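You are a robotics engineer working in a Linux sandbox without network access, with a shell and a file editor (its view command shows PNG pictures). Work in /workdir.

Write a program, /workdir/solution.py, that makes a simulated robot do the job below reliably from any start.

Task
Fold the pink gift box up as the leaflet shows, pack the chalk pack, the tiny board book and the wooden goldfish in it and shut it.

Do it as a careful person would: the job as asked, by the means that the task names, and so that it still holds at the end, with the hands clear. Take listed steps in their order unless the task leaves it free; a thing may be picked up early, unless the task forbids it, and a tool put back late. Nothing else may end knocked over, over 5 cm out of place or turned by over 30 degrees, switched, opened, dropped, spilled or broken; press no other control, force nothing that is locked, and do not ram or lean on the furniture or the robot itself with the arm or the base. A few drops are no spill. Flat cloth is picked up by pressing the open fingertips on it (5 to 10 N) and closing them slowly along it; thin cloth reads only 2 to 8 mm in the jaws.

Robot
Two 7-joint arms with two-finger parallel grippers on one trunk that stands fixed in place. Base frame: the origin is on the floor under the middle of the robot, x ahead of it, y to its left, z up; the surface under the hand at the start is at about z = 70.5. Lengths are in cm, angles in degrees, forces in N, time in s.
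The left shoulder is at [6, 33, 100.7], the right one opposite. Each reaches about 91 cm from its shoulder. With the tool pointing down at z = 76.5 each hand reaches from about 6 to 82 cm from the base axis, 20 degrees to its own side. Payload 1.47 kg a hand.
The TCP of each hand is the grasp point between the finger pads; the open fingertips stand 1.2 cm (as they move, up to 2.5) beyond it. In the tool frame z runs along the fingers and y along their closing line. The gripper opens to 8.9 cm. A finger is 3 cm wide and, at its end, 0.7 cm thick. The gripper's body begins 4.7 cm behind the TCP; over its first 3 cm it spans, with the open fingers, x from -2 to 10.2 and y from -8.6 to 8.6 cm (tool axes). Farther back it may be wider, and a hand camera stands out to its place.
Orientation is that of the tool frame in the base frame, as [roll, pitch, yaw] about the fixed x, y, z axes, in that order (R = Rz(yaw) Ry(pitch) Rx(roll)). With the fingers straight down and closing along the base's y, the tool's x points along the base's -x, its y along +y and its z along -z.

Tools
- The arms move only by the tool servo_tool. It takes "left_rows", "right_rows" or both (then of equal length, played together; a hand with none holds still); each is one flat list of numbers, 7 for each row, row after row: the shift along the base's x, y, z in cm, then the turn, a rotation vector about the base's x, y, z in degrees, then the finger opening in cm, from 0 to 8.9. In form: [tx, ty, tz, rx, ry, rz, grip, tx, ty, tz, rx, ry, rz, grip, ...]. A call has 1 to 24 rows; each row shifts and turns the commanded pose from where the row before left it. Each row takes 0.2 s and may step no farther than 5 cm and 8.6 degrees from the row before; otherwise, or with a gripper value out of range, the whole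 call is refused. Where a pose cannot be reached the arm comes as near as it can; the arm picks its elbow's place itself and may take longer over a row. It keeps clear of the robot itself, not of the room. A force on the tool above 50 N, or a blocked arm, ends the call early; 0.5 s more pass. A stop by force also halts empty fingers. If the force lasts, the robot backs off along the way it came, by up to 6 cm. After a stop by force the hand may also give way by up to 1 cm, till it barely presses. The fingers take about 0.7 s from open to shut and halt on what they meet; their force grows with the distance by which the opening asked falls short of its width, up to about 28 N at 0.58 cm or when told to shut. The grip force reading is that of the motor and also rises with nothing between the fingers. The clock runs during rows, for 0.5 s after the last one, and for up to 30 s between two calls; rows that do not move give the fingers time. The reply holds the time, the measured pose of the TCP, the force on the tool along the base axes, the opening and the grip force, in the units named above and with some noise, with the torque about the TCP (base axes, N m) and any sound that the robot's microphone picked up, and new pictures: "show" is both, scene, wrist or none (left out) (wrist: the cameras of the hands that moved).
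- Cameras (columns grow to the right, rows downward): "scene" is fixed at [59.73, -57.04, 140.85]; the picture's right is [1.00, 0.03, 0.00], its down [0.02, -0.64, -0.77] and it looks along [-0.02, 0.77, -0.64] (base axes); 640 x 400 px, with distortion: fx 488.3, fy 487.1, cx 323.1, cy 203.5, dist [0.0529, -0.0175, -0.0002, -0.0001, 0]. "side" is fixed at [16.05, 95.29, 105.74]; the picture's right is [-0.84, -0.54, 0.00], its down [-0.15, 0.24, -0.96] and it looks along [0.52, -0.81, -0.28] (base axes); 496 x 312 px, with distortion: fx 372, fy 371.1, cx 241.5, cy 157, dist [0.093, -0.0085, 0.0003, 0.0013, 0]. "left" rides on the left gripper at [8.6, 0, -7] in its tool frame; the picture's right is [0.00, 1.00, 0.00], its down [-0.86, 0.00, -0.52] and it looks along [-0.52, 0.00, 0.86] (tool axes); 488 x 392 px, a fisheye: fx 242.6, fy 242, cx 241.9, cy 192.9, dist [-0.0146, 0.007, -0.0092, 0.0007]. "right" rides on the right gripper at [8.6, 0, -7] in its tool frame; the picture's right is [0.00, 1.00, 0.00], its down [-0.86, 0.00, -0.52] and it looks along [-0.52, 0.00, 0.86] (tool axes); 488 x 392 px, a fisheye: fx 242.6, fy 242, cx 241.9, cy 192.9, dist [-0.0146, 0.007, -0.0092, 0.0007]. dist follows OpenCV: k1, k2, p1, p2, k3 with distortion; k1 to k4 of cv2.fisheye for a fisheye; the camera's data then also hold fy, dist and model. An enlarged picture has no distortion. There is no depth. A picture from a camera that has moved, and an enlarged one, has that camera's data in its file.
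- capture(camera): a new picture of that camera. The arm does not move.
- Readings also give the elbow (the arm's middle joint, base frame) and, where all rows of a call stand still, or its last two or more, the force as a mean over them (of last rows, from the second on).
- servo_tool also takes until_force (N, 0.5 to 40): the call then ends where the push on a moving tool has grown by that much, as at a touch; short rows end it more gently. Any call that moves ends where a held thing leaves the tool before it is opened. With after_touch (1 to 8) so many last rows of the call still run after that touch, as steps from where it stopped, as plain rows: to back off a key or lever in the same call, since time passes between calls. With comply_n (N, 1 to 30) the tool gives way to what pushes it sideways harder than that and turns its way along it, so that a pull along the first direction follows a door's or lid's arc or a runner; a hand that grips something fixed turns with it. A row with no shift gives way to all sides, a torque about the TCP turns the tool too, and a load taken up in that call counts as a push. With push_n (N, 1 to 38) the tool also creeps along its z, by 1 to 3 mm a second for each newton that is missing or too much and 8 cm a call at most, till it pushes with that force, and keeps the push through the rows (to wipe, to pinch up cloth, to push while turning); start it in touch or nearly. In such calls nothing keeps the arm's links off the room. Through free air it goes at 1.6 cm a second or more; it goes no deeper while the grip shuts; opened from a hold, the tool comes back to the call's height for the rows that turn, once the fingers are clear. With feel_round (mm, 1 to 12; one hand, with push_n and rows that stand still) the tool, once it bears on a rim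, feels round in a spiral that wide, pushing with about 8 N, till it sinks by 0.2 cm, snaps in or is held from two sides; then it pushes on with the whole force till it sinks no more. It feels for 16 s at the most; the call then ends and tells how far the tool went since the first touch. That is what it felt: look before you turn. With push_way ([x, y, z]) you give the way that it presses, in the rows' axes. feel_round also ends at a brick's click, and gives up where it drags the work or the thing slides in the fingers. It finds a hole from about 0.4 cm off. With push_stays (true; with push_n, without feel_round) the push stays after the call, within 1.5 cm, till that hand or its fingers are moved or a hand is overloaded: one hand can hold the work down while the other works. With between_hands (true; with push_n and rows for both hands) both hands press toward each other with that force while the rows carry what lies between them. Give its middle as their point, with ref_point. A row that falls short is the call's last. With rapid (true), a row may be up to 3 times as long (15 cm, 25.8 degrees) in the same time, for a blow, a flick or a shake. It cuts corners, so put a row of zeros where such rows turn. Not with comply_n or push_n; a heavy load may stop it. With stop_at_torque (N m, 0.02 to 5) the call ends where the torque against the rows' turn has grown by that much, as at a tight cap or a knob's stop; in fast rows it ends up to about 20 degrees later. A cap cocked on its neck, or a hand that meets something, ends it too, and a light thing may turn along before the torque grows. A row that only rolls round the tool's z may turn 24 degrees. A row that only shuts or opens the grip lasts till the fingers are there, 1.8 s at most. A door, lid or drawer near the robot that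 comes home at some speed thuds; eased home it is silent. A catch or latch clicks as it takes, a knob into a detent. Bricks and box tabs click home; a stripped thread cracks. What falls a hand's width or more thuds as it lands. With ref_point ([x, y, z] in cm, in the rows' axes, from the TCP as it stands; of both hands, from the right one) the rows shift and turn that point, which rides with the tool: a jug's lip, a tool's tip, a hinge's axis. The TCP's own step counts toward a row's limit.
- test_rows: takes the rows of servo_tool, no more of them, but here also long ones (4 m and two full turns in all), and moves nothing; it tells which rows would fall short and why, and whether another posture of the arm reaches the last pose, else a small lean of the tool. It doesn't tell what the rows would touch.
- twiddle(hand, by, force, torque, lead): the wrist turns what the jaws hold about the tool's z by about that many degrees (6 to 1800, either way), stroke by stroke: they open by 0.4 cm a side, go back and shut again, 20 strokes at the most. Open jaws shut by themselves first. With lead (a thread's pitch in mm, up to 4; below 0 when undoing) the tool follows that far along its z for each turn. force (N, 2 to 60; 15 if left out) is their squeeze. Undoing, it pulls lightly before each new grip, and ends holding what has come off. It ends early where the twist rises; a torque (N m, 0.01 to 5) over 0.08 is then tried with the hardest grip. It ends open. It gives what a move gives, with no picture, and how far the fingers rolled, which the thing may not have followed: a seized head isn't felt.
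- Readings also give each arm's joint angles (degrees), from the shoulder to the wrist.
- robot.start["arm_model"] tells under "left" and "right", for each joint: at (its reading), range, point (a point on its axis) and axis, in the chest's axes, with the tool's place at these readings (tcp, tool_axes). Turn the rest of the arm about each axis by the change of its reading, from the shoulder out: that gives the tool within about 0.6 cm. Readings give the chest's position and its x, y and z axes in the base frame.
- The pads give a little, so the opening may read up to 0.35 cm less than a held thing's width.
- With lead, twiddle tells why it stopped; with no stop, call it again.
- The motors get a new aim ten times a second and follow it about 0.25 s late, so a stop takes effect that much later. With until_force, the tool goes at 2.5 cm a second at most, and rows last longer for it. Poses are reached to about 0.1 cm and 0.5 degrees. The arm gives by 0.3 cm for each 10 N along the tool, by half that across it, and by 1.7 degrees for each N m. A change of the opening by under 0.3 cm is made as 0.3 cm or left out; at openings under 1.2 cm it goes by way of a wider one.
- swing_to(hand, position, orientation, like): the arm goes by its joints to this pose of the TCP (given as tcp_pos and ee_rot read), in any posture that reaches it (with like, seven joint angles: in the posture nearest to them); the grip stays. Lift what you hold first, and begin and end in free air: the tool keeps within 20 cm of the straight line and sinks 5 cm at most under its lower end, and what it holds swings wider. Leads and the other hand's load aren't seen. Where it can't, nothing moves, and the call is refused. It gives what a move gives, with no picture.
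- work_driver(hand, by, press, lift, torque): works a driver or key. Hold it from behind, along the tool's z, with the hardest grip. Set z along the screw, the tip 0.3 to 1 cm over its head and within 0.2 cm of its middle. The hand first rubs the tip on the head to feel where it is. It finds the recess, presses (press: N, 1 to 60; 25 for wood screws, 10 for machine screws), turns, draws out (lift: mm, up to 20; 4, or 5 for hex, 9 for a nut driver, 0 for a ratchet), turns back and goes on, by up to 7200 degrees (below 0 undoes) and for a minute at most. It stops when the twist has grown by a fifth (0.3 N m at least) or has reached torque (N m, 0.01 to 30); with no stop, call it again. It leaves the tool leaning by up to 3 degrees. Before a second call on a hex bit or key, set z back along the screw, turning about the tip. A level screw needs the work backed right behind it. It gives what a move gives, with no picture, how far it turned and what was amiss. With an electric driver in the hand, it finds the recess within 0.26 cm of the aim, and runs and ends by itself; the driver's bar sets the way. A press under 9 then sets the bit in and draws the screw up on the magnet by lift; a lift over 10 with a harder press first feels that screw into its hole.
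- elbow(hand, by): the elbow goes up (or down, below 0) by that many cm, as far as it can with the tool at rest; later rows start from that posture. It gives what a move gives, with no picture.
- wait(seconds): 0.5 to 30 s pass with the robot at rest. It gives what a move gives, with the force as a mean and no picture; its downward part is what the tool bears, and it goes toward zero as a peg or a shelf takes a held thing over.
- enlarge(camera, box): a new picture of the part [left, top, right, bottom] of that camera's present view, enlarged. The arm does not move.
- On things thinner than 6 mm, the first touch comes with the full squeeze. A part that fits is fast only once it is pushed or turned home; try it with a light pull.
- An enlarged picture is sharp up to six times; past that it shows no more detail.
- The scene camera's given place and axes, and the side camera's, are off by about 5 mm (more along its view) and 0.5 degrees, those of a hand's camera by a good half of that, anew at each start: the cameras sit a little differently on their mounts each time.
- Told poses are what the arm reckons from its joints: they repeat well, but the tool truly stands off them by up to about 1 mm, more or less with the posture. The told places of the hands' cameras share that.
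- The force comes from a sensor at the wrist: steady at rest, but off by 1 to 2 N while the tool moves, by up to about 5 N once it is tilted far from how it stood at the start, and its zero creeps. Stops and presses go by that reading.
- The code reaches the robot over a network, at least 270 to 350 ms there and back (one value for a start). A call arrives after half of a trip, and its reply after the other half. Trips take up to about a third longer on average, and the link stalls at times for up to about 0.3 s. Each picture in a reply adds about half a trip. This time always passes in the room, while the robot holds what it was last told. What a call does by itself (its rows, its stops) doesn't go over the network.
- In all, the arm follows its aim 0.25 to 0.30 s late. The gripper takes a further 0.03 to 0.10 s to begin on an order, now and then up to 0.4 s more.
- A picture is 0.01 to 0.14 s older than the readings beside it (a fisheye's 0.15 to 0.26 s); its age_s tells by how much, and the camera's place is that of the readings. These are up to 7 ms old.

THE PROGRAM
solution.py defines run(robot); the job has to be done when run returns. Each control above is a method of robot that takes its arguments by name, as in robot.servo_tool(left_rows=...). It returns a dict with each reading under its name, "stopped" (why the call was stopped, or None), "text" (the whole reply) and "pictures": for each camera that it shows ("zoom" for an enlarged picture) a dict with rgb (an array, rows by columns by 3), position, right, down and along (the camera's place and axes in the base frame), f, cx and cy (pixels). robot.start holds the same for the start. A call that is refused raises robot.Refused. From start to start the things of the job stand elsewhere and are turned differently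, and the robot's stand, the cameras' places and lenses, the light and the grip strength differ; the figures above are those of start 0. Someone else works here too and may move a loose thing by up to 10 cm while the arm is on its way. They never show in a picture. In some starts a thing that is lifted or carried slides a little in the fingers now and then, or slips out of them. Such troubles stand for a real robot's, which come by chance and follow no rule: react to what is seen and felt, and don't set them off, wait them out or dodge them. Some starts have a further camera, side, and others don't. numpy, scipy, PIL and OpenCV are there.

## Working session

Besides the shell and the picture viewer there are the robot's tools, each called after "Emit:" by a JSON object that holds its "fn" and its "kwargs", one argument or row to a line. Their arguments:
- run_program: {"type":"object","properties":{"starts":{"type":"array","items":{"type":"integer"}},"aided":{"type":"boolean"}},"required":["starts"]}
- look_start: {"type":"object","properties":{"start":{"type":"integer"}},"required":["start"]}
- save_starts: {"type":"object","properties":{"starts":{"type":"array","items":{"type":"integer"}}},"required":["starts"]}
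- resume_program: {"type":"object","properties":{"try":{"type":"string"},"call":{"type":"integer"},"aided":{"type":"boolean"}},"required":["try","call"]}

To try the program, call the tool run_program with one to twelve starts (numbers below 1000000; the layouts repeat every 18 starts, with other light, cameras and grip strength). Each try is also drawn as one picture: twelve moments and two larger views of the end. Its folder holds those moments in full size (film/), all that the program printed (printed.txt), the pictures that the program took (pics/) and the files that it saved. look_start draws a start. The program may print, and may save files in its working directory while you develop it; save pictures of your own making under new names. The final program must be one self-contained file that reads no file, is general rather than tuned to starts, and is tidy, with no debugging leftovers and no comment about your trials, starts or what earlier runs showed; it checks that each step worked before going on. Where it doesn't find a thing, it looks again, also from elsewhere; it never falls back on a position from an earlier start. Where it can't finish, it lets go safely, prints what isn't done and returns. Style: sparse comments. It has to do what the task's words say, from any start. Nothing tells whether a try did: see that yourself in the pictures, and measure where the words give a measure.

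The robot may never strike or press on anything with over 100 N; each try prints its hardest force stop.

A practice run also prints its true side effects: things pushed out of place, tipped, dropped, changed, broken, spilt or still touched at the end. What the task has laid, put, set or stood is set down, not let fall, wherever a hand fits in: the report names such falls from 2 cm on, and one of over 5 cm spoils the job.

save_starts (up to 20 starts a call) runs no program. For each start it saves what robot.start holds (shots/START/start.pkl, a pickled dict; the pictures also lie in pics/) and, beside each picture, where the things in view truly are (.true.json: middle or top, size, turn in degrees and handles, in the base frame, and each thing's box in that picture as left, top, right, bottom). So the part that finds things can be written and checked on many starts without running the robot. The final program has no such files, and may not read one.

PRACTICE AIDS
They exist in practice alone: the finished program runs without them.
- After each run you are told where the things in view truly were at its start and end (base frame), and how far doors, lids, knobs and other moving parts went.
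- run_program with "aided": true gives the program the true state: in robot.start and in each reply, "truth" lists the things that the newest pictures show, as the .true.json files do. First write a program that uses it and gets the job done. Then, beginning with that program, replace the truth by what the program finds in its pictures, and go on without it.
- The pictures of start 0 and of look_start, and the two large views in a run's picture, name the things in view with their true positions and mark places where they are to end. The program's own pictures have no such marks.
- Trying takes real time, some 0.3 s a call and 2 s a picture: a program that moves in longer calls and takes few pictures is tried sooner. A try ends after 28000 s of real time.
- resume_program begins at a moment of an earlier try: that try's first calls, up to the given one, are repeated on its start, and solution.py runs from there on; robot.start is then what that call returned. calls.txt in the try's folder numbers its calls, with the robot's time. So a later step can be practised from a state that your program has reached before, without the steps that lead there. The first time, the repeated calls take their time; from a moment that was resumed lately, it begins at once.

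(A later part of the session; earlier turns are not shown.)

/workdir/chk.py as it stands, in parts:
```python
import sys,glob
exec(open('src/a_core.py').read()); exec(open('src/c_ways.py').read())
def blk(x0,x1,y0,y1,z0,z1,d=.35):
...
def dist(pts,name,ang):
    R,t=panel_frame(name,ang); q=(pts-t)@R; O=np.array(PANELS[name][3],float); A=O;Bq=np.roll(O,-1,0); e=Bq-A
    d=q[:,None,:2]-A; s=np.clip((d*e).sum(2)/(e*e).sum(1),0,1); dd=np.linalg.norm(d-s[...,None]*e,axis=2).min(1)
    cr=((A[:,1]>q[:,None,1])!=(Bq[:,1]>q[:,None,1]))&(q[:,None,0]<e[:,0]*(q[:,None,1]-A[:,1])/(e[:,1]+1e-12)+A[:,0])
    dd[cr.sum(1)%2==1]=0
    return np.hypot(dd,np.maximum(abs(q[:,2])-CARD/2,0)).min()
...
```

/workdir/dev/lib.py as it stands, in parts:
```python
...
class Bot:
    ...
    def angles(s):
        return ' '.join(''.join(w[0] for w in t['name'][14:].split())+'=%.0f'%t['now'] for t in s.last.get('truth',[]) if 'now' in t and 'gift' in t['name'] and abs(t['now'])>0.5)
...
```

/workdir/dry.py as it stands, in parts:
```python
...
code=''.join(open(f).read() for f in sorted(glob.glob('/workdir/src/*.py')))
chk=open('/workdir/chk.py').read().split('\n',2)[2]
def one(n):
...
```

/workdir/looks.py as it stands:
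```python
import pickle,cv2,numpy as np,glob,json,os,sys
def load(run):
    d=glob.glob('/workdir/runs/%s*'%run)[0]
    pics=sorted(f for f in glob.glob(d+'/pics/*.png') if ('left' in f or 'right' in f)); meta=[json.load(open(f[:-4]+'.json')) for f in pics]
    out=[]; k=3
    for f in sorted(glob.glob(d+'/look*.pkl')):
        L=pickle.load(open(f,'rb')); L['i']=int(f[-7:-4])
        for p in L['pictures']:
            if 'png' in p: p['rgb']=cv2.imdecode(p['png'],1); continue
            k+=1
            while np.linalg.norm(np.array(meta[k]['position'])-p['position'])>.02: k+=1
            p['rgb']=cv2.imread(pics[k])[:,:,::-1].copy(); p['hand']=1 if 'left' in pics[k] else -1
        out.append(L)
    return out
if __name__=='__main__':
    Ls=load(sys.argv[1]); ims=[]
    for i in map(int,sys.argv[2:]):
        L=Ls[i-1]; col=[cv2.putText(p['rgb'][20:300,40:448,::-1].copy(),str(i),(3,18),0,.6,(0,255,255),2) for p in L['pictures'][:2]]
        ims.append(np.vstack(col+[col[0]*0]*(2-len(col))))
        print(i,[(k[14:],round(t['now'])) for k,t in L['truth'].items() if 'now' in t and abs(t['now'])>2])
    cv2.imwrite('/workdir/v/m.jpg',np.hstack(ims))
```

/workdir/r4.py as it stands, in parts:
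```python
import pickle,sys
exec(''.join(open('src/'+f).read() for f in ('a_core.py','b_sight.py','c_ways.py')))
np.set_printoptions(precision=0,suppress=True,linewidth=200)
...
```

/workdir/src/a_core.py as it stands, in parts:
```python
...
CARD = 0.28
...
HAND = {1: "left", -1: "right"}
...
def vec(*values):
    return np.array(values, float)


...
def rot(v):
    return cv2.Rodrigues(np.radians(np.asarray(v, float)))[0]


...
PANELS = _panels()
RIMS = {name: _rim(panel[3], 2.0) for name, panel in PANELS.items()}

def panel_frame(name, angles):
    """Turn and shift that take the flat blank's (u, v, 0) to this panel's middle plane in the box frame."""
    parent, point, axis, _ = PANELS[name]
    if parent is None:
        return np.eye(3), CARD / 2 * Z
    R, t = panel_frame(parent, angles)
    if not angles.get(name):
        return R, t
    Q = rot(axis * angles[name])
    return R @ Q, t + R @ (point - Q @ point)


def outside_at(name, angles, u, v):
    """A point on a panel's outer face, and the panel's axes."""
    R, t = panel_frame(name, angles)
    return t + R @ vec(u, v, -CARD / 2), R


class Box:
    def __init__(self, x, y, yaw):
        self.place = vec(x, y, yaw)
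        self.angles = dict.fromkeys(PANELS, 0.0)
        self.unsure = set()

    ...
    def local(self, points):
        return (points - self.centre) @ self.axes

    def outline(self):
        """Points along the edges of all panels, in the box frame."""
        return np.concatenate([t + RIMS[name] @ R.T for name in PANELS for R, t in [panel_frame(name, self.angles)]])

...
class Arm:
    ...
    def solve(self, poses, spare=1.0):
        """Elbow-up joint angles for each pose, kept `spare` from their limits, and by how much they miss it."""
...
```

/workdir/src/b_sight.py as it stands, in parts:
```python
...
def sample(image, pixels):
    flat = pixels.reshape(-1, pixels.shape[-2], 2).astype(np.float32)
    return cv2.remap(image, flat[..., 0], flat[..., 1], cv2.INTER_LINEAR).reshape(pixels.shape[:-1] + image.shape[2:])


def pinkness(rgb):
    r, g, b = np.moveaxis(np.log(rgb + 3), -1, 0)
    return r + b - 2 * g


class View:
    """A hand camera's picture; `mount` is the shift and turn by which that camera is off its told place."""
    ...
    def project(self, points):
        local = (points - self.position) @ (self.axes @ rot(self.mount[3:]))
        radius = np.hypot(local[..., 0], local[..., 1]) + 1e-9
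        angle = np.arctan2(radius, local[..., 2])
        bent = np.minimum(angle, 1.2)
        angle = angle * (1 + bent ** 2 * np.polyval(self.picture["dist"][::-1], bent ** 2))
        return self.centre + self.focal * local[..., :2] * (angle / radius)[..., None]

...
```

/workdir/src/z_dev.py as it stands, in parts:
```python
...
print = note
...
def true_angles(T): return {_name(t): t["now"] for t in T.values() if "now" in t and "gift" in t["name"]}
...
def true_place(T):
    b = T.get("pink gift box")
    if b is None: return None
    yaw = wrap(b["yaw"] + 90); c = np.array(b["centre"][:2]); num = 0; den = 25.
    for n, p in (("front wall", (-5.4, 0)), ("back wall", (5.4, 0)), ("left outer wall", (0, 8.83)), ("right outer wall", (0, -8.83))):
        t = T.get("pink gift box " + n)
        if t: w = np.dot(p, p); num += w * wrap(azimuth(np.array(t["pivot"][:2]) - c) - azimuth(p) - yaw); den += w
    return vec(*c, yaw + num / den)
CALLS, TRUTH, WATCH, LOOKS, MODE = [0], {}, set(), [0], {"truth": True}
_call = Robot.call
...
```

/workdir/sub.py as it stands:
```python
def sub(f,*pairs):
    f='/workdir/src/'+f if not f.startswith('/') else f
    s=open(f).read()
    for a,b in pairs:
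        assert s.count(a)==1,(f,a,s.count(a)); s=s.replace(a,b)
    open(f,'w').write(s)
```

View /workdir/v/m.jpg

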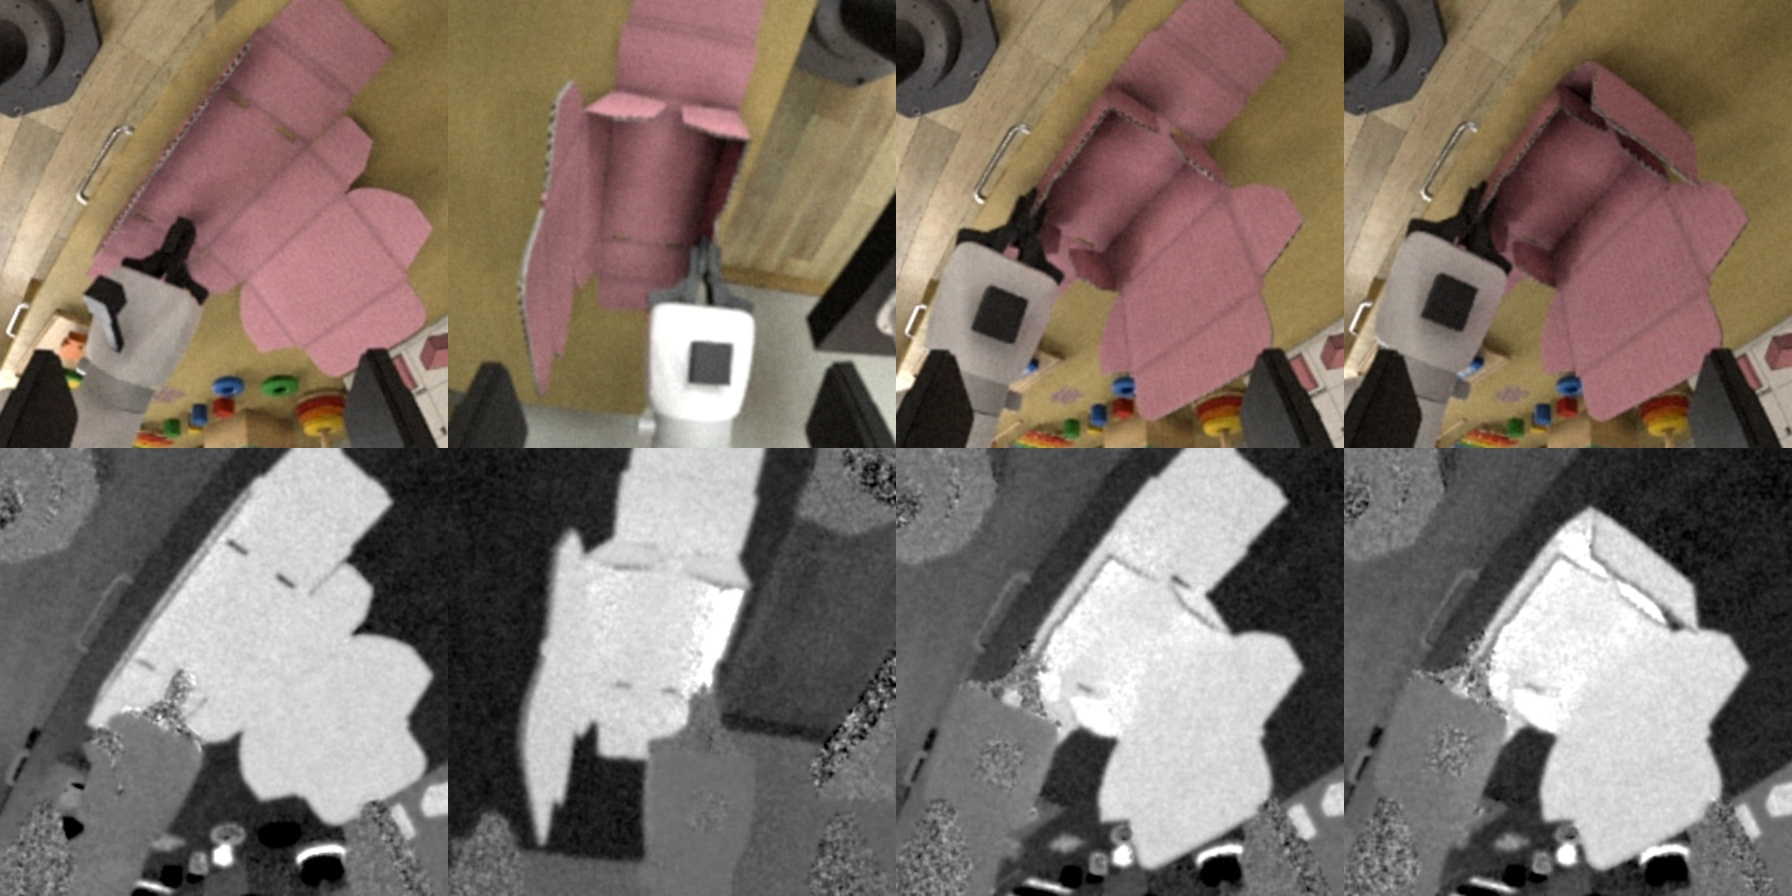

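```bash
cd /workdir; cat > src/b_tfit.py <<'E'


# ---------------------------------------------------------------- fitting the box to pictures

def _creased(name):
    """For each stretch of a panel's rim, whether another panel joins it there."""
    middles = (RIMS[name] + np.roll(RIMS[name], -1, 0))[:, :2] / 2
    others = [np.float32(panel[3]) for other, panel in PANELS.items() if name == panel[0] or other == PANELS[name][0]]
    return np.array([any(cv2.pointPolygonTest(o, tuple(m), True) > -0.02 for o in others) for m in middles])


CREASED = {name: _creased(name) for name in PANELS}
HAND_PARTS = [((-1.8, 1.8), (1.5, 5.4), (2.7, -5)), ((-6, 4), (5.4, 5.2), (-4.5, -16)),
              ((3, 10.8), (2.4, 2.4), (-6, -13)), ((-5, 5), (5, 6), (-15, -34))]


class Silhouette:
    """How pink each pixel of a view is, to be compared with the box drawn as that camera would see it."""
    FINE = 3

    def __init__(self, view, other_hand):
        self.view, self.open = view, view.open.copy()
        p, R, grip = other_hand
        for xs, ys, zs in HAND_PARTS:
            corners = np.array([(x, side * (y + grip / 2), z) for x in xs for y, z in zip(ys, zs) for side in (1, -1)])
            cv2.fillConvexPoly(self.open, cv2.convexHull(view.project(p + corners @ R.T).round().astype(np.int32)), 0)
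        pink = pinkness(view.rgb)
        bright = view.rgb.sum(-1) > 45
        level = np.percentile(pink[(pink > 0.12) & bright & (self.open > 0)].tolist() + [0.3], 35)
        smooth, near = cv2.blur(pink, (3, 3)), np.ones((7, 7))
        ground = np.minimum(cv2.erode(smooth, near), level - 0.3)
        self.pink = np.clip((pink - ground) / (level - ground), 0, 1) * (cv2.dilate(smooth * bright, near) > level - 0.12)
        self.window = None

    def frame(self, box, blur):
        pixels, pad = self.view.project(box.point(box.outline())), 25 + 4 * blur
        low = np.clip(pixels.min(0) - pad, 0, np.array(self.pink.shape[::-1]) - 20).astype(int)
        high = np.maximum(pixels.max(0) + pad, low + 20).astype(int)
        self.window, self.blur = (slice(low[1], high[1]), slice(low[0], high[0])), blur

    def draw(self, box):
        view, corner = self.view, (self.window[1].start, self.window[0].start)
        canvas, eye = np.zeros(np.multiply(self.pink[self.window].shape, self.FINE), np.uint8), box.local(view.position)
        slabs = []
        for name, (R, t) in panel_frames(box.angles).items():
            rim, half = t + RIMS[name] @ R.T, R[:, 2] * CARD / 2 * np.sign((eye - t) @ R[:, 2])
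            lying = rim[:, 2].max() < 1
            slabs.append((np.linalg.norm(rim.mean(0) - eye) + 100 * lying, name, np.stack([rim + half, rim - half], 1)))
        slabs.sort(key=lambda slab: -slab[0])
        pixels = (view.project(box.point(np.concatenate([slab[2] for slab in slabs]))) - corner + 0.5) * self.FINE - 0.5
        parts = np.split((pixels * 16).round().astype(np.int32), np.cumsum([len(slab[2]) for slab in slabs])[:-1])
        for (_, name, _), part in zip(slabs, parts):
            sides = np.concatenate([part, np.roll(part, -1, 0)[:, ::-1]], 1)
            (ax, ay), (bx, by) = (sides[:, 3] - sides[:, 0]).T, (sides[:, 1] - sides[:, 0]).T
            facing = (ax * by - ay * bx) * cv2.contourArea(part[:, 0], True) < 0
            cv2.fillPoly(canvas, [part[:, 0]] , 255, shift=4)
            for chosen, shade in ((facing & CREASED[name], 255), (facing & ~CREASED[name], SHADE)):
                cv2.fillPoly(canvas, sides[chosen], shade, shift=4) if chosen.any() else None
        return cv2.resize(canvas, None, fx=1 / self.FINE, fy=1 / self.FINE, interpolation=cv2.INTER_AREA).astype(np.float32) / 255

    def misfit(self, box):
        drawn = cv2.GaussianBlur(self.draw(box), (0, 0), 1.0)
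        error = (drawn - self.pink[self.window]) * self.open[self.window]
        step = max(1, int(self.blur))
        return cv2.GaussianBlur(error, (0, 0), self.blur)[::step, ::step].ravel() * step

SHADE = 130


def least_misfit(misfit, start, spread, nudge, rounds):
    """Gauss-Newton from `start`, which is believed to within `spread`; large errors count for less."""
    def cost(x, error):
        return np.sum(np.hypot(error, 0.3) - 0.3) * 0.6 + np.sum(((x - start) / spread) ** 2)

    x = start
    error = misfit(x)
    for _ in range(rounds):
        J = np.array([(misfit(x + step) - misfit(x - step)) / (2 * step.sum()) for step in np.diag(nudge)])
        weighted = J * (0.3 / np.hypot(error, 0.3))
        step = -np.linalg.solve(weighted @ J.T + np.diag(spread ** -2.0), weighted @ error + (x - start) / spread ** 2)
        tried = [(x + f * step, misfit(x + f * step)) for f in (0.5, 1, 2)] + [(x, error)]
        before, (x, error) = x, min(tried, key=lambda pair: cost(*pair))
        if np.abs((x - before) / nudge).max() < 0.15:
            break
    return x, cost(x, error)
E
python3 - <<'E'
from sub import sub
s=open('src/a_core.py').read()
a=s.index("def panel_frame"); b=s.index("def outside_at")
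s=s[:a]+'''def panel_frames(angles):
    """For each panel, the turn and shift that take the flat blank's (u, v, 0) to its middle plane in the box frame."""
    frames = {}
    for name, (parent, point, axis, _) in PANELS.items():
        R, t = frames[name] = frames.get(parent, (np.eye(3), CARD / 2 * Z))
        if angles.get(name):
            Q = rot(axis * angles[name])
            frames[name] = R @ Q, t + R @ (point - Q @ point)
    return frames


'''+s[b:]
s=s.replace("R, t = panel_frame(name, angles)","R, t = panel_frames(angles)[name]").replace("for name in PANELS for R, t in [panel_frame(name, self.angles)]])","for name, (R, t) in panel_frames(self.angles).items()])")
s=s.replace("""    def __init__(self, x, y, yaw):
        self.place = vec(x, y, yaw)
        self.angles = dict.fromkeys(PANELS, 0.0)
""","""    def __init__(self, x, y, yaw, angles=()):
        self.place = vec(x, y, yaw)
        self.angles = dict.fromkeys(PANELS, 0.0) | dict(angles)
""")
open('src/a_core.py','w').write(s)
sub('/workdir/chk.py',("R,t=panel_frame(name,ang)","R,t=panel_frames(ang)[name]"))
E
cat > vlib.py <<'E'
from looks import *
import time,builtins
exec(''.join(open('/workdir/src/'+f).read() for f in ('a_core.py','b_sight.py','b_tfit.py')))
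np.set_printoptions(precision=2,suppress=True,linewidth=200)
z=open('/workdir/src/z_dev.py').read(); exec(z[z.index('NAMES ='):z.index('CALLS, TRUTH')])
def prep(run):
    Ls=load(run); d=glob.glob('/workdir/runs/%s*'%run)[0]; A={}
    for L,f in zip(Ls,sorted(glob.glob(d+'/state*.pkl'))):
        S=pickle.load(open(f,'rb')); L['aim']=S['aim']; L['place']=true_place(L['truth']); L['known']=true_angles(L['truth']); L['angles']=S['box']['angles']
    return Ls
def sil(L,k,mounts):
    p=L['pictures'][k]; return Silhouette(View(p,mounts[p['hand']]),L['aim'][-p['hand']])
def overlay(s,box):
    s.frame(box,1); d=s.draw(box); w=s.window
    im=np.dstack([s.pink[w],d,d])*(.5+.5*s.open[w][...,None]); return cv2.resize((im*255).astype(np.uint8),None,fx=1.6,fy=1.6)
def sheet(ims,n=4):
    H=max(i.shape[0] for i in ims); W=max(i.shape[1] for i in ims); ims=[np.pad(i,((0,H-i.shape[0]),(0,W-i.shape[1]),(0,0))) for i in ims]; ims+=[ims[0]*0]*(-len(ims)%n)
    cv2.imwrite('/workdir/v/m.jpg',np.vstack([np.hstack(ims[i:i+n]) for i in range(0,len(ims),n)]))
E
python3 - <<'E'
from vlib import *
Ls=prep('058'); M={1:np.zeros(6),-1:np.zeros(6)}; ims=[]
for i,k in ((2,0),(8,0),(14,0),(17,0)):
    L=Ls[i-1]; s=sil(L,k,M); b=Box(*L['place'],L['angles']); ims.append(overlay(s,b))
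t=time.time(); [s.misfit(b) for _ in range(50)]; print((time.time()-t)/50)
sheet(ims)
E
```

```text
Traceback (most recent call last):
  File "<stdin>", line 4, in <module>
  File "/workdir/vlib.py", line 14, in overlay
    s.frame(box,1); d=s.draw(box); w=s.window
                      ~~~~~~^^^^^
  File "<string>", line 560, in draw
cv2.error: OpenCV(4.12.0) /io/opencv/modules/imgproc/src/shapedescr.cpp:315: error: (-215:Assertion failed) npoints >= 0 && (depth == CV_32F || depth == CV_32S) in function 'contourArea'
```

View /workdir/v/m.jpg

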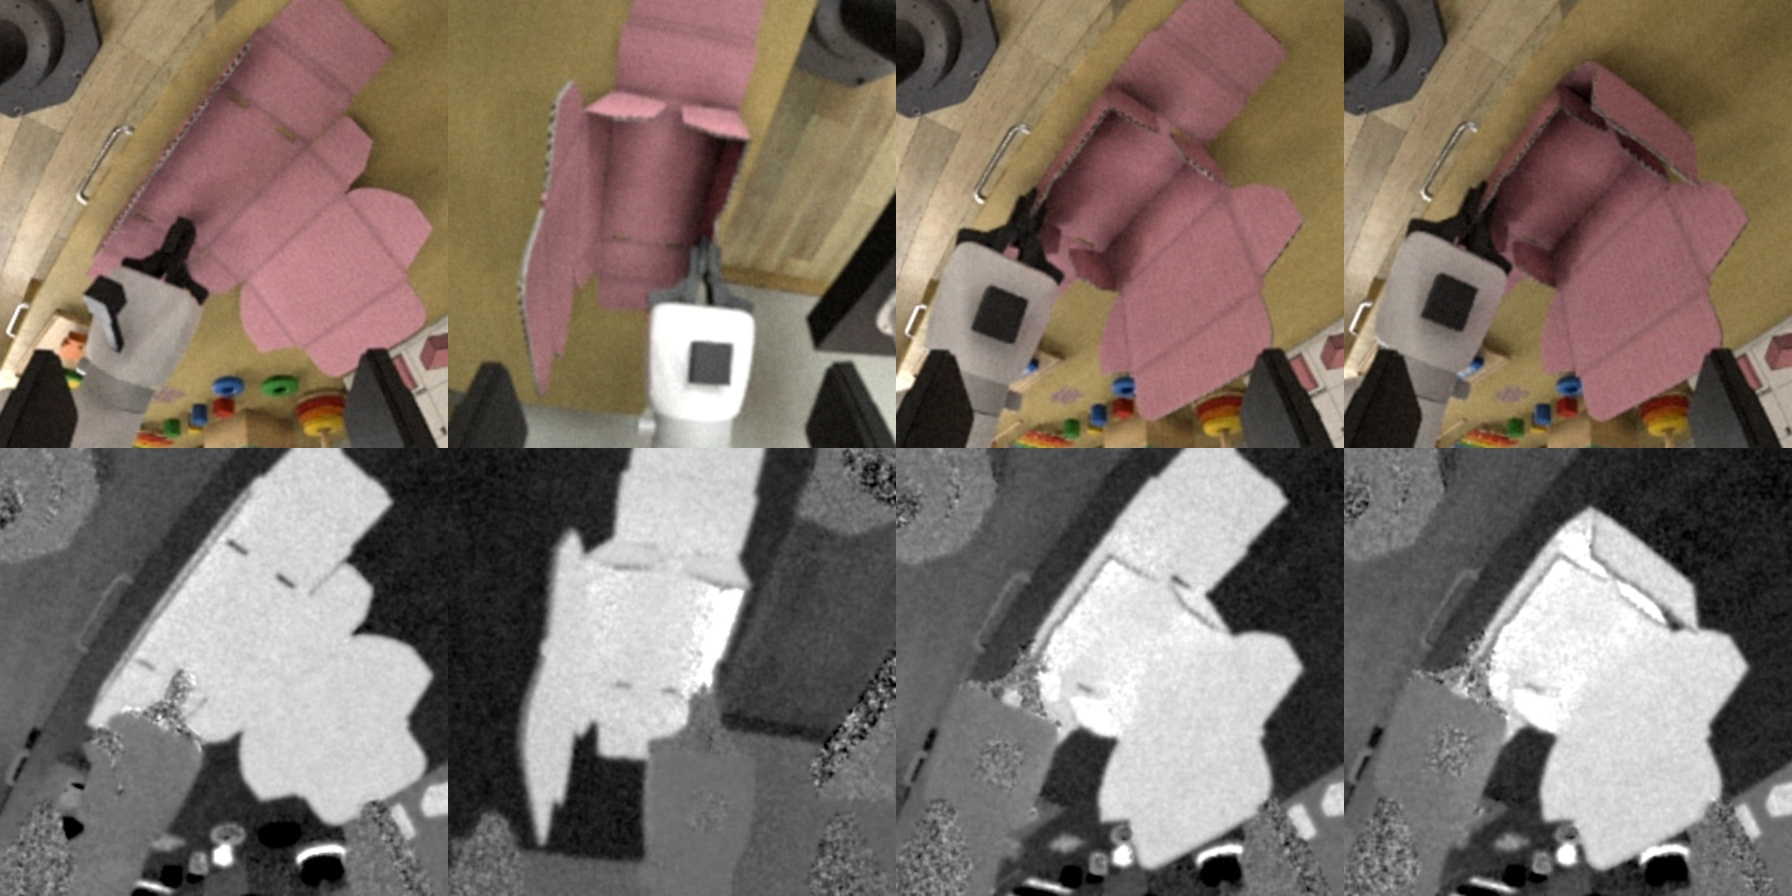

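```bash
cd /workdir; python3 - <<'E'
s=open('src/b_tfit.py').read()
a=s.index("        slabs = []"); b=s.index("        return cv2.resize(canvas")
s=s[:a]+'''        slabs = []
        for name, (R, t) in panel_frames(box.angles).items():
            rim, from_panel = t + RIMS[name] @ R.T, (eye - t) @ R
            half, facing = R[:, 2] * CARD / 2 * np.sign(from_panel[2]), np.sum((from_panel - RIMS[name]) * OUTWARD[name], 1) > 0
            away = np.linalg.norm(rim.mean(0) - eye) + 100 * (rim[:, 2].max() < 1)
            slabs.append((away, np.stack([rim + half, rim - half], 1), facing, CREASED[name]))
        slabs.sort(key=lambda slab: -slab[0])
        pixels = (view.project(box.point(np.concatenate([slab[1] for slab in slabs]))) - corner + 0.5) * self.FINE - 0.5
        parts = np.split((pixels * 16).round().astype(np.int32), np.cumsum([len(slab[1]) for slab in slabs])[:-1])
        for (_, _, facing, creased), part in zip(slabs, parts):
            sides = np.concatenate([part, np.roll(part, -1, 0)[:, ::-1]], 1)
            for shapes, shade in (([part[:, 0].copy()], 255), (sides[facing & creased], 255), (sides[facing & ~creased], SHADE)):
                if len(shapes):
                    cv2.fillPoly(canvas, shapes, shade, shift=4)
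'''+s[b:]
s=s.replace("HAND_PARTS =","""OUTWARD = {name: np.cross(np.roll(rim, -1, 0) - rim, Z) * cv2.contourArea(np.float32(rim[:, :2]), True) for name, rim in RIMS.items()}
HAND_PARTS =""",1)
open('src/b_tfit.py','w').write(s)
E
python3 - <<'E'
from vlib import *
Ls=prep('058'); M={1:np.zeros(6),-1:np.zeros(6)}; ims=[]
for i,k in ((2,0),(8,0),(14,0),(17,0)):
    L=Ls[i-1]; s=sil(L,k,M); b=Box(*L['place'],L['angles']); ims.append(overlay(s,b))
t=time.time(); [s.misfit(b) for _ in range(50)]; print((time.time()-t)/50)
sheet(ims)
E
```

```text
0.0030328989028930663
```

View /workdir/v/m.jpg

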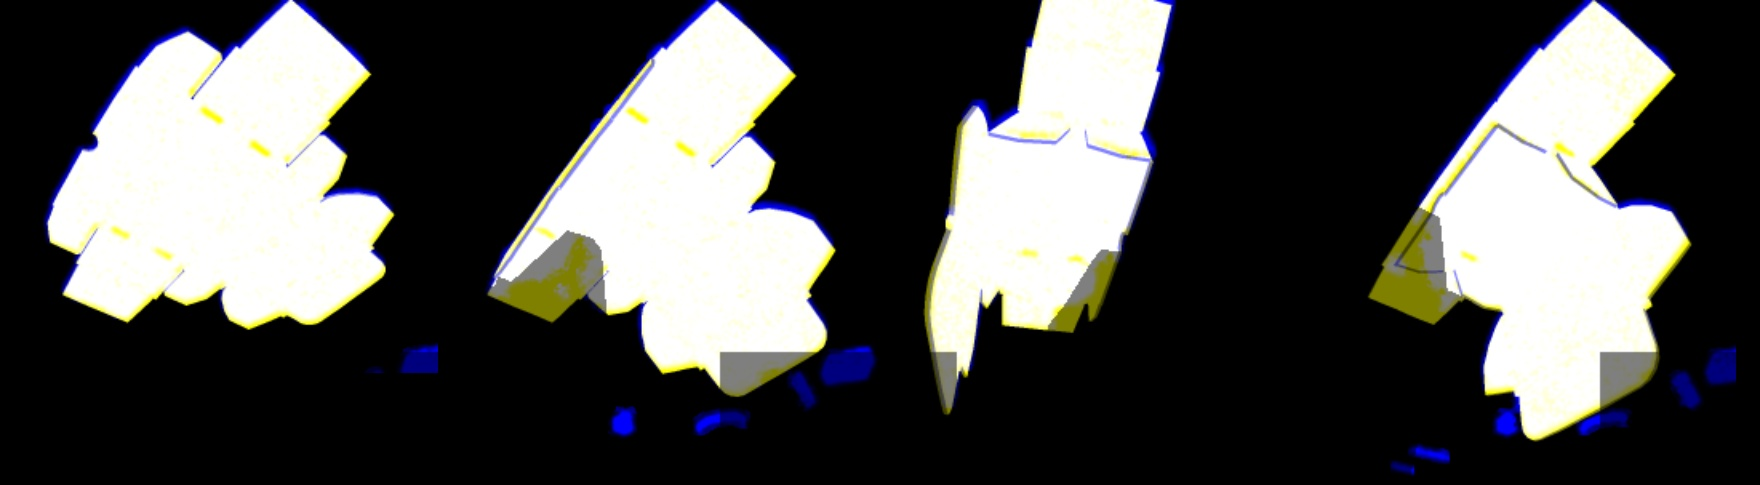

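```bash
cd /workdir; cat >> src/b_tfit.py <<'E'


def misfits(silhouettes, box):
    return np.concatenate([silhouette.misfit(box) for silhouette in silhouettes])


def calibrate(box, silhouettes, mounts):
    """Finds the place of the flat blank together with the true mounts of the hands' cameras."""
    def misfit(x):
        mounts[1][:], mounts[-1][:] = x[3:9], x[9:]
        return misfits(silhouettes, Box(*x[:3], box.angles))

    x = np.r_[box.place, np.zeros(12)]
    for silhouette in silhouettes:
        silhouette.frame(box, 1.5)
    x, _ = least_misfit(misfit, x, x, np.r_[3, 3, 5, [0.4] * 12], np.r_[0.12, 0.12, 0.4, ([0.12] * 3 + [0.2] * 3) * 2], 6)
    misfit(x)
    box.place = x[:3]


def fit_box(box, silhouettes, loose):
    """Sets the box's place and the `loose` angles (name: spread) as the pictures show them; returns how well they fit."""
    names = list(loose)

    def misfit(x):
        return misfits(silhouettes, Box(*x[:3], box.angles | dict(zip(names, x[3:]))))

    belief = x = np.r_[box.place, [box.angles[name] for name in names]]
    spread, nudge = np.r_[2, 2, 5, list(loose.values())], np.r_[0.12, 0.12, 0.5, [1.5] * len(names)]
    for blur in (6, 2.5, 1):
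        for silhouette in silhouettes:
            silhouette.frame(Box(*x[:3], box.angles), blur)
        x, _ = least_misfit(misfit, x, belief, spread, nudge * blur, 5)
        for i, name in enumerate(names, 3):
            if name in box.unsure and blur > 1:
                options = [np.where(np.arange(len(x)) == i, angle, x) for angle in np.arange(0, 125, 2 * blur)] + [x]
                x = min(options, key=lambda option: cost_of(misfit(option), (option - belief) / spread))
    box.place = x[:3]
    box.angles.update(zip(names, x[3:]))
    return max(silhouette.mismatch(box) for silhouette in silhouettes)
E
python3 - <<'E'
from sub import sub
s=open('src/b_tfit.py').read()
a=s.index("def least_misfit"); b=s.index("def misfits")
s=s[:a]+'''def cost_of(error, surprise):
    return np.sum(np.hypot(error, SOFT) - SOFT) * 2 * SOFT + np.sum(surprise ** 2)


def least_misfit(misfit, x, belief, spread, nudge, rounds):
    """Gauss-Newton from x, given a belief that holds to within `spread`; large errors count for less."""
    error = misfit(x)
    for _ in range(rounds):
        J = np.array([(misfit(x + step) - misfit(x - step)) / (2 * step.sum()) for step in np.diag(nudge)])
        weighted = J * (SOFT / np.hypot(error, SOFT))
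        step = -np.linalg.solve(weighted @ J.T + np.diag(spread ** -2.0), weighted @ error + (x - belief) / spread ** 2)
        tried = [(x + f * step, misfit(x + f * step)) for f in (0.5, 1, 2)] + [(x, error)]
        before, (x, error) = x, min(tried, key=lambda pair: cost_of(pair[1], (pair[0] - belief) / spread))
        if np.abs((x - before) / nudge).max() < 0.25:
            break
    return x, cost_of(error, (x - belief) / spread)


'''+s[b:]
s=s.replace("\nSHADE = 130\n","""
    def mismatch(self, box):
        \"\"\"The share of the drawn box that isn't pink in the picture.\"\"\"
        drawn = self.draw(box) * self.open[self.window]
        return np.sum(drawn * (self.pink[self.window] < 0.3)) / max(drawn.sum(), 1) + (drawn.sum() < 1000)

SHADE = 130
SOFT = 0.3
""")
open('src/b_tfit.py','w').write(s)
E
cat > ve.py <<'E'
from vlib import *
Ls=prep('058'); M={1:np.zeros(6),-1:np.zeros(6)}
L=Ls[1]; S=[sil(L,k,M) for k in range(len(L['pictures']))]
b=Box(*(L['place']+(.8,-.5,1.5))); t=time.time(); fit_box(b,S[:1],{}); print(b.place-L['place']); calibrate(b,S,M); print('calib',b.place-L['place'],M,len(S),time.time()-t)
for L in Ls[2:21]:
    pl,an,un=L['prior']; out=''
    for ks in ((0,),(1,)):
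        b=Box(*pl,an); b.unsure=set(un); loose={n:4 for n in ('front','back','lid') if an[n]>5 or n=='lid' and an['back']>5}|{n:25 for n in un}
        t=time.time(); q=fit_box(b,[sil(L,k,M) for k in ks],loose)
        out+=' | %s %s %.2f %s'%(HAND[L['pictures'][ks[0]]['hand']][0],b.place-L['place'],q,' '.join('%s%+.0f'%(''.join(w[0] for w in n.split()),b.angles[n]-L['known'][n]) if n in L['known'] else '%s=%.0f'%(''.join(w[0] for w in n.split()),b.angles[n]) for n in loose))
    print(L['i'],out,'%.1fs'%(time.time()-t))
E
python3 ve.py
```

```text
[-0.42  0.27  0.12]
calib [-0.   -0.04 -0.01] {1: array([-0.09,  0.28,  0.16, -0.26,  0.21,  0.28]), -1: array([-0.12,  0.07,  0.74, -0.24, -0.21,  0.03])} 5 2.2682254314422607
3  | r [ 0.01  0.02 -0.03] 0.00  | r [-0.01 -0.    0.03] 0.00  0.1s
4  | r [-0.04 -0.02 -0.11] 0.00 f+1 | r [-0.09 -0.04  0.02] 0.00 f+1 0.3s
5  | l [ 0.17 -0.2   0.21] 0.01 f-1 | l [-0.02 -0.12 -0.1 ] 0.00 f+1 0.2s
6  | l [ 0.16 -0.15  0.39] 0.01 f-1 l-0 | l [-0.03 -0.09  0.11] 0.01 f+1 l+0 0.4s
7  | l [ 0.12 -0.13  0.41] 0.01 f-1 l-1 | l [-0.06 -0.07  0.2 ] 0.00 f+1 l+0 0.3s
8  | l [ 0.16 -0.11  0.45] 0.01 f-1 b-4 l+9 | l [-0.02 -0.03  0.14] 0.01 f+0 b+0 l+1 0.5s
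9  | l [ 0.12 -0.11  0.09] 0.01 f-2 b-2 l+4 | l [ 0.03 -0.06  0.1 ] 0.00 f+0 b-0 l+1 0.3s
10  | l [ 0.25 -0.12  0.27] 0.01 f-2 b+3 l-2 | l [-0.03 -0.06 -0.02] 0.02 f+1 b+1 l-1 0.4s
11  | l [ 0.12 -0.13  0.27] 0.01 f+0 b+1 l-0 | l [-0.15 -0.09 -0.45] 0.07 f+2 b+0 l-1 0.5s
12  | r [-0.52 -0.2   1.21] 0.03 f+3 b+5 l-8 | r [-0.45 -0.08  1.13] 0.08 f+3 b+2 l-3 0.3s
13  | r [ 0.09 -0.02 -0.09] 0.01 f+0 b+1 l-1 rbe=90 | r [ 0.08 -0.06 -0.05] 0.01 f+0 b+1 l+0 rbe=91 0.8s
14  | r [ 0.05 -0.03 -0.26] 0.00 f+1 b+1 l-1 rfe+3 | r [ 0.03 -0.04 -0.12] 0.01 f+1 b+1 l+0 rfe+4 0.6s
15  | l [ 0.03 -0.17  0.24] 0.01 f+0 b+1 l-0 | l [-0.02 -0.09  0.34] 0.01 f+1 b-1 l+2 0.3s
16  | l [ 0.04 -0.12  0.44] 0.01 f-0 b+2 l-2 lbe+2 | l [ 0.1  -0.07  0.51] 0.01 f-0 b+2 l-2 lbe+4 0.7s
17  | l [ 0.09 -0.19  0.42] 0.01 f-0 b+2 l-1 lfe+3 | l [ 0.03 -0.13  0.27] 0.01 f+1 b+1 l+0 lfe+2 0.6s
18  | l [ 0.01 -0.12  0.25] 0.00 f+0 b+2 l-1 | l [ 0.02 -0.1   0.31] 0.01 f+0 b+2 l-2 0.5s
19  | l [ 0.02 -0.24  0.69] 0.01 f-1 b+1 l-1 lt=47 lo=49 li=9 | l [ 0.08 -0.14  0.53] 0.01 f-0 b+2 l-2 lt=25 lo=50 li=33 0.9s
20  | l [ 0.09 -0.1   0.25] 0.00 f-1 b+2 l-1 lt=70 lo=85 li+92 | l [0.05 0.04 0.35] 0.01 f-1 b+1 l-1 lt=56 lo=76 li+97 1.1s
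21  | l [ 0.27 -0.13 -0.13] 0.01 f-2 b+2 l-2 lt+34 lo+29 li+91 | r [ 0.15  0.03 -0.62] 0.00 f-0 b+3 l-3 lt+48 lo+32 li+40 1.3s
```

```bash
cd /workdir; cat > ve2.py <<'E'
from vlib import *
Ls=prep('058'); M={1:np.zeros(6),-1:np.zeros(6)}
L=Ls[1]; S=[sil(L,k,M) for k in range(len(L['pictures']))]
b=Box(*L['place']); calibrate(b,S,M); ims=[]
def res(s,box):
    s.frame(box,1); d=cv2.GaussianBlur(s.draw(box),(0,0),1.); e=(d-s.pink[s.window])*s.open[s.window]
    im=s.view.picture['rgb'][s.window][...,::-1].mean(-1,keepdims=True)*.9+np.dstack([np.maximum(-e,0)*500,0*e,np.maximum(e,0)*500])
    return cv2.resize(np.clip(im,0,255).astype(np.uint8),None,fx=1.7,fy=1.7)
if __name__=='__main__':
  for a in sys.argv[1:]:
    i,k=map(int,a.split(',')); L=Ls[i-1]; ims.append(res(sil(L,k,M),Box(*L['place'],L['angles'])))
  sheet(ims)
E
python3 ve2.py 2,0 2,3 6,0 8,0 11,1 12,1 17,0 19,0 && echo ok
```

```text
ok
```

View /workdir/v/m.jpg

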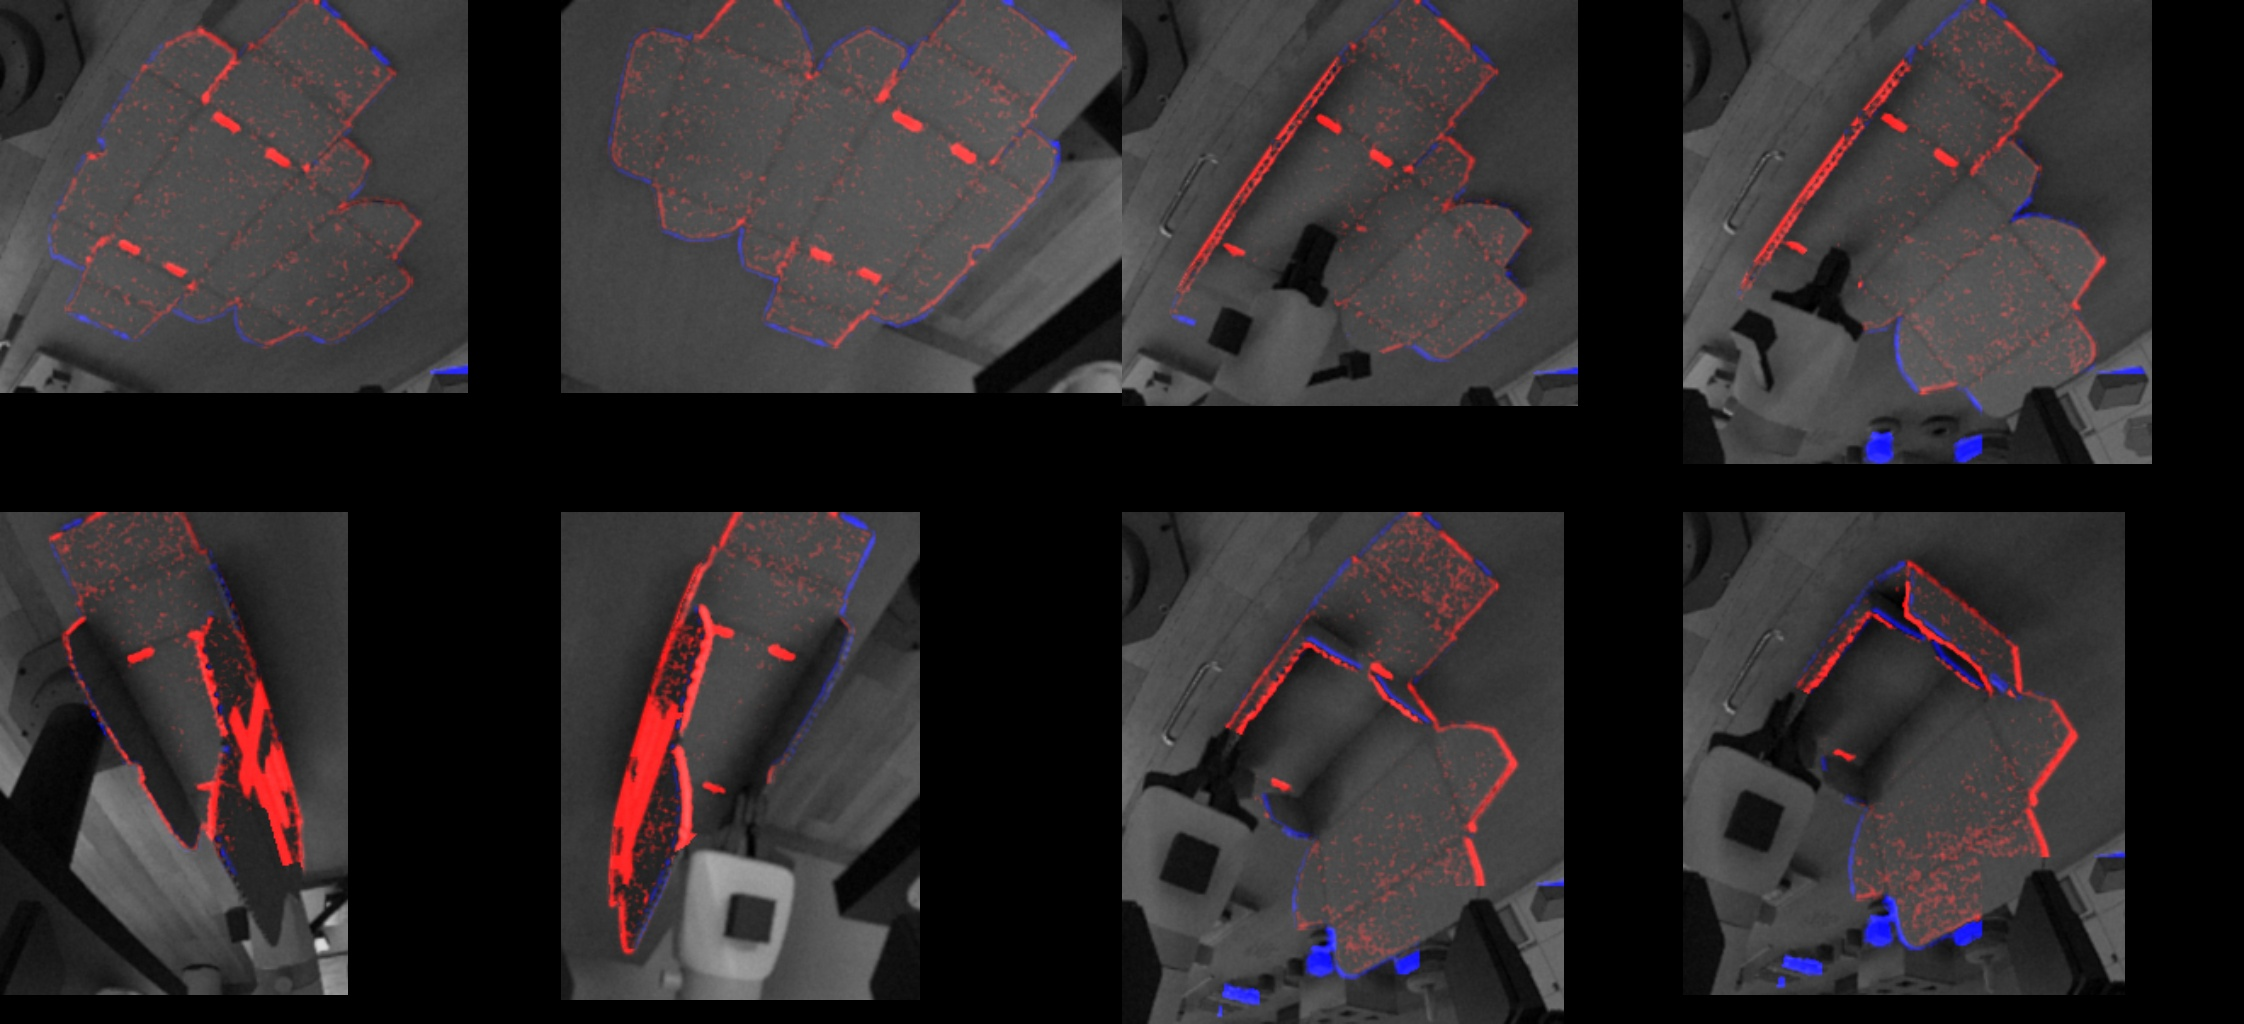

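```bash
cd /workdir; ls runs/056*/pics | tail -6; tail -3 runs/056*/log.txt | cut -c1-200; python3 - <<'E'
from vlib import *
f=sorted(glob.glob('runs/056*/pics/*_right.png'))[-1]; p=json.load(open(f[:-4]+'.json')); print(p.keys()); p['rgb']=cv2.imread(f)[:,:,::-1].copy(); p['position']=np.array(p['position'])
E
```

```text
616_scene.json
616_scene.png
621_right.json
621_right.png
623_scene.json
623_scene.png
  pressed 5.64 err [ 0.12 -0.05 -0.16] [ 0. -1.  0.] F [-2.2 -3.3  9.5] w 0.00 | back=91 flap=88 front=89 lo=90 lt=94 lw=92 lid=92 ro=90 rt=89 rw=92 | d [0.  0.  0.2] tilt 0 n 29
END t 1147.1 n 34 (array([43.1 , 22.6 , -4.65]), 0, 70.6) back=91 flap=88 front=89 li=86 lo=90 lt=94 lw=92 lid=92 ri=90 ro=90 rt=89 rw=92 []
END t 1178.3 n 36 (array([43.1 , 22.6 , -4.65]), 0, 70.6) back=91 flap=88 front=89 li=86 lo=90 lt=94 lw=92 lid=92 ri=90 ro=90 rt=89 rw=92 []
dict_keys(['position', 'right', 'down', 'along', 'f', 'cx', 'cy', 'fy', 'dist', 'model', 'age_s'])
```

```bash
cd /workdir; python3 - <<'E'
from vlib import *
f='runs/056_start2/pics/621_right.png'; p=json.load(open(f[:-4]+'.json')); p['rgb']=cv2.imread(f)[:,:,::-1].copy(); p['position']=np.array(p['position'])
v=View(p,np.array([-0.12,0.07,0.4,-0.24,-0.21,0.03])); b=Box(43.1,22.6,-4.65); R,t=panel_frames({'back':91,'lid':92})['lid']
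uu,vv=np.meshgrid(np.arange(10,23,.025),np.arange(-9,9,.025),indexing='ij'); P=t+np.dstack([uu,vv,0*uu-.14])@R.T
im=sample(v.rgb,v.project(b.point(P)))[:,:,::-1]*1.5; im=np.clip(im,0,255).astype(np.uint8).copy()
for u in range(10,23): cv2.line(im,(0,(u-10)*40),(15,(u-10)*40),(255,255,255)); cv2.putText(im,str(u),(17,(u-10)*40+5),0,.4,(255,255,255))
for w in range(-8,9): cv2.line(im,((w+9)*40,0),((w+9)*40,15),(255,255,255)); cv2.putText(im,str(w),((w+9)*40-6,28),0,.4,(255,255,255))
cv2.imwrite('v/m.jpg',im); pk=sample(pinkness(v.rgb),v.project(b.point(P))); print(pk[100:300,590].mean(),pk[120:260,200:500].mean(),pk[60:80,200:500].mean())
E
```

```text
0.41755038 0.25883803 0.4057188
```

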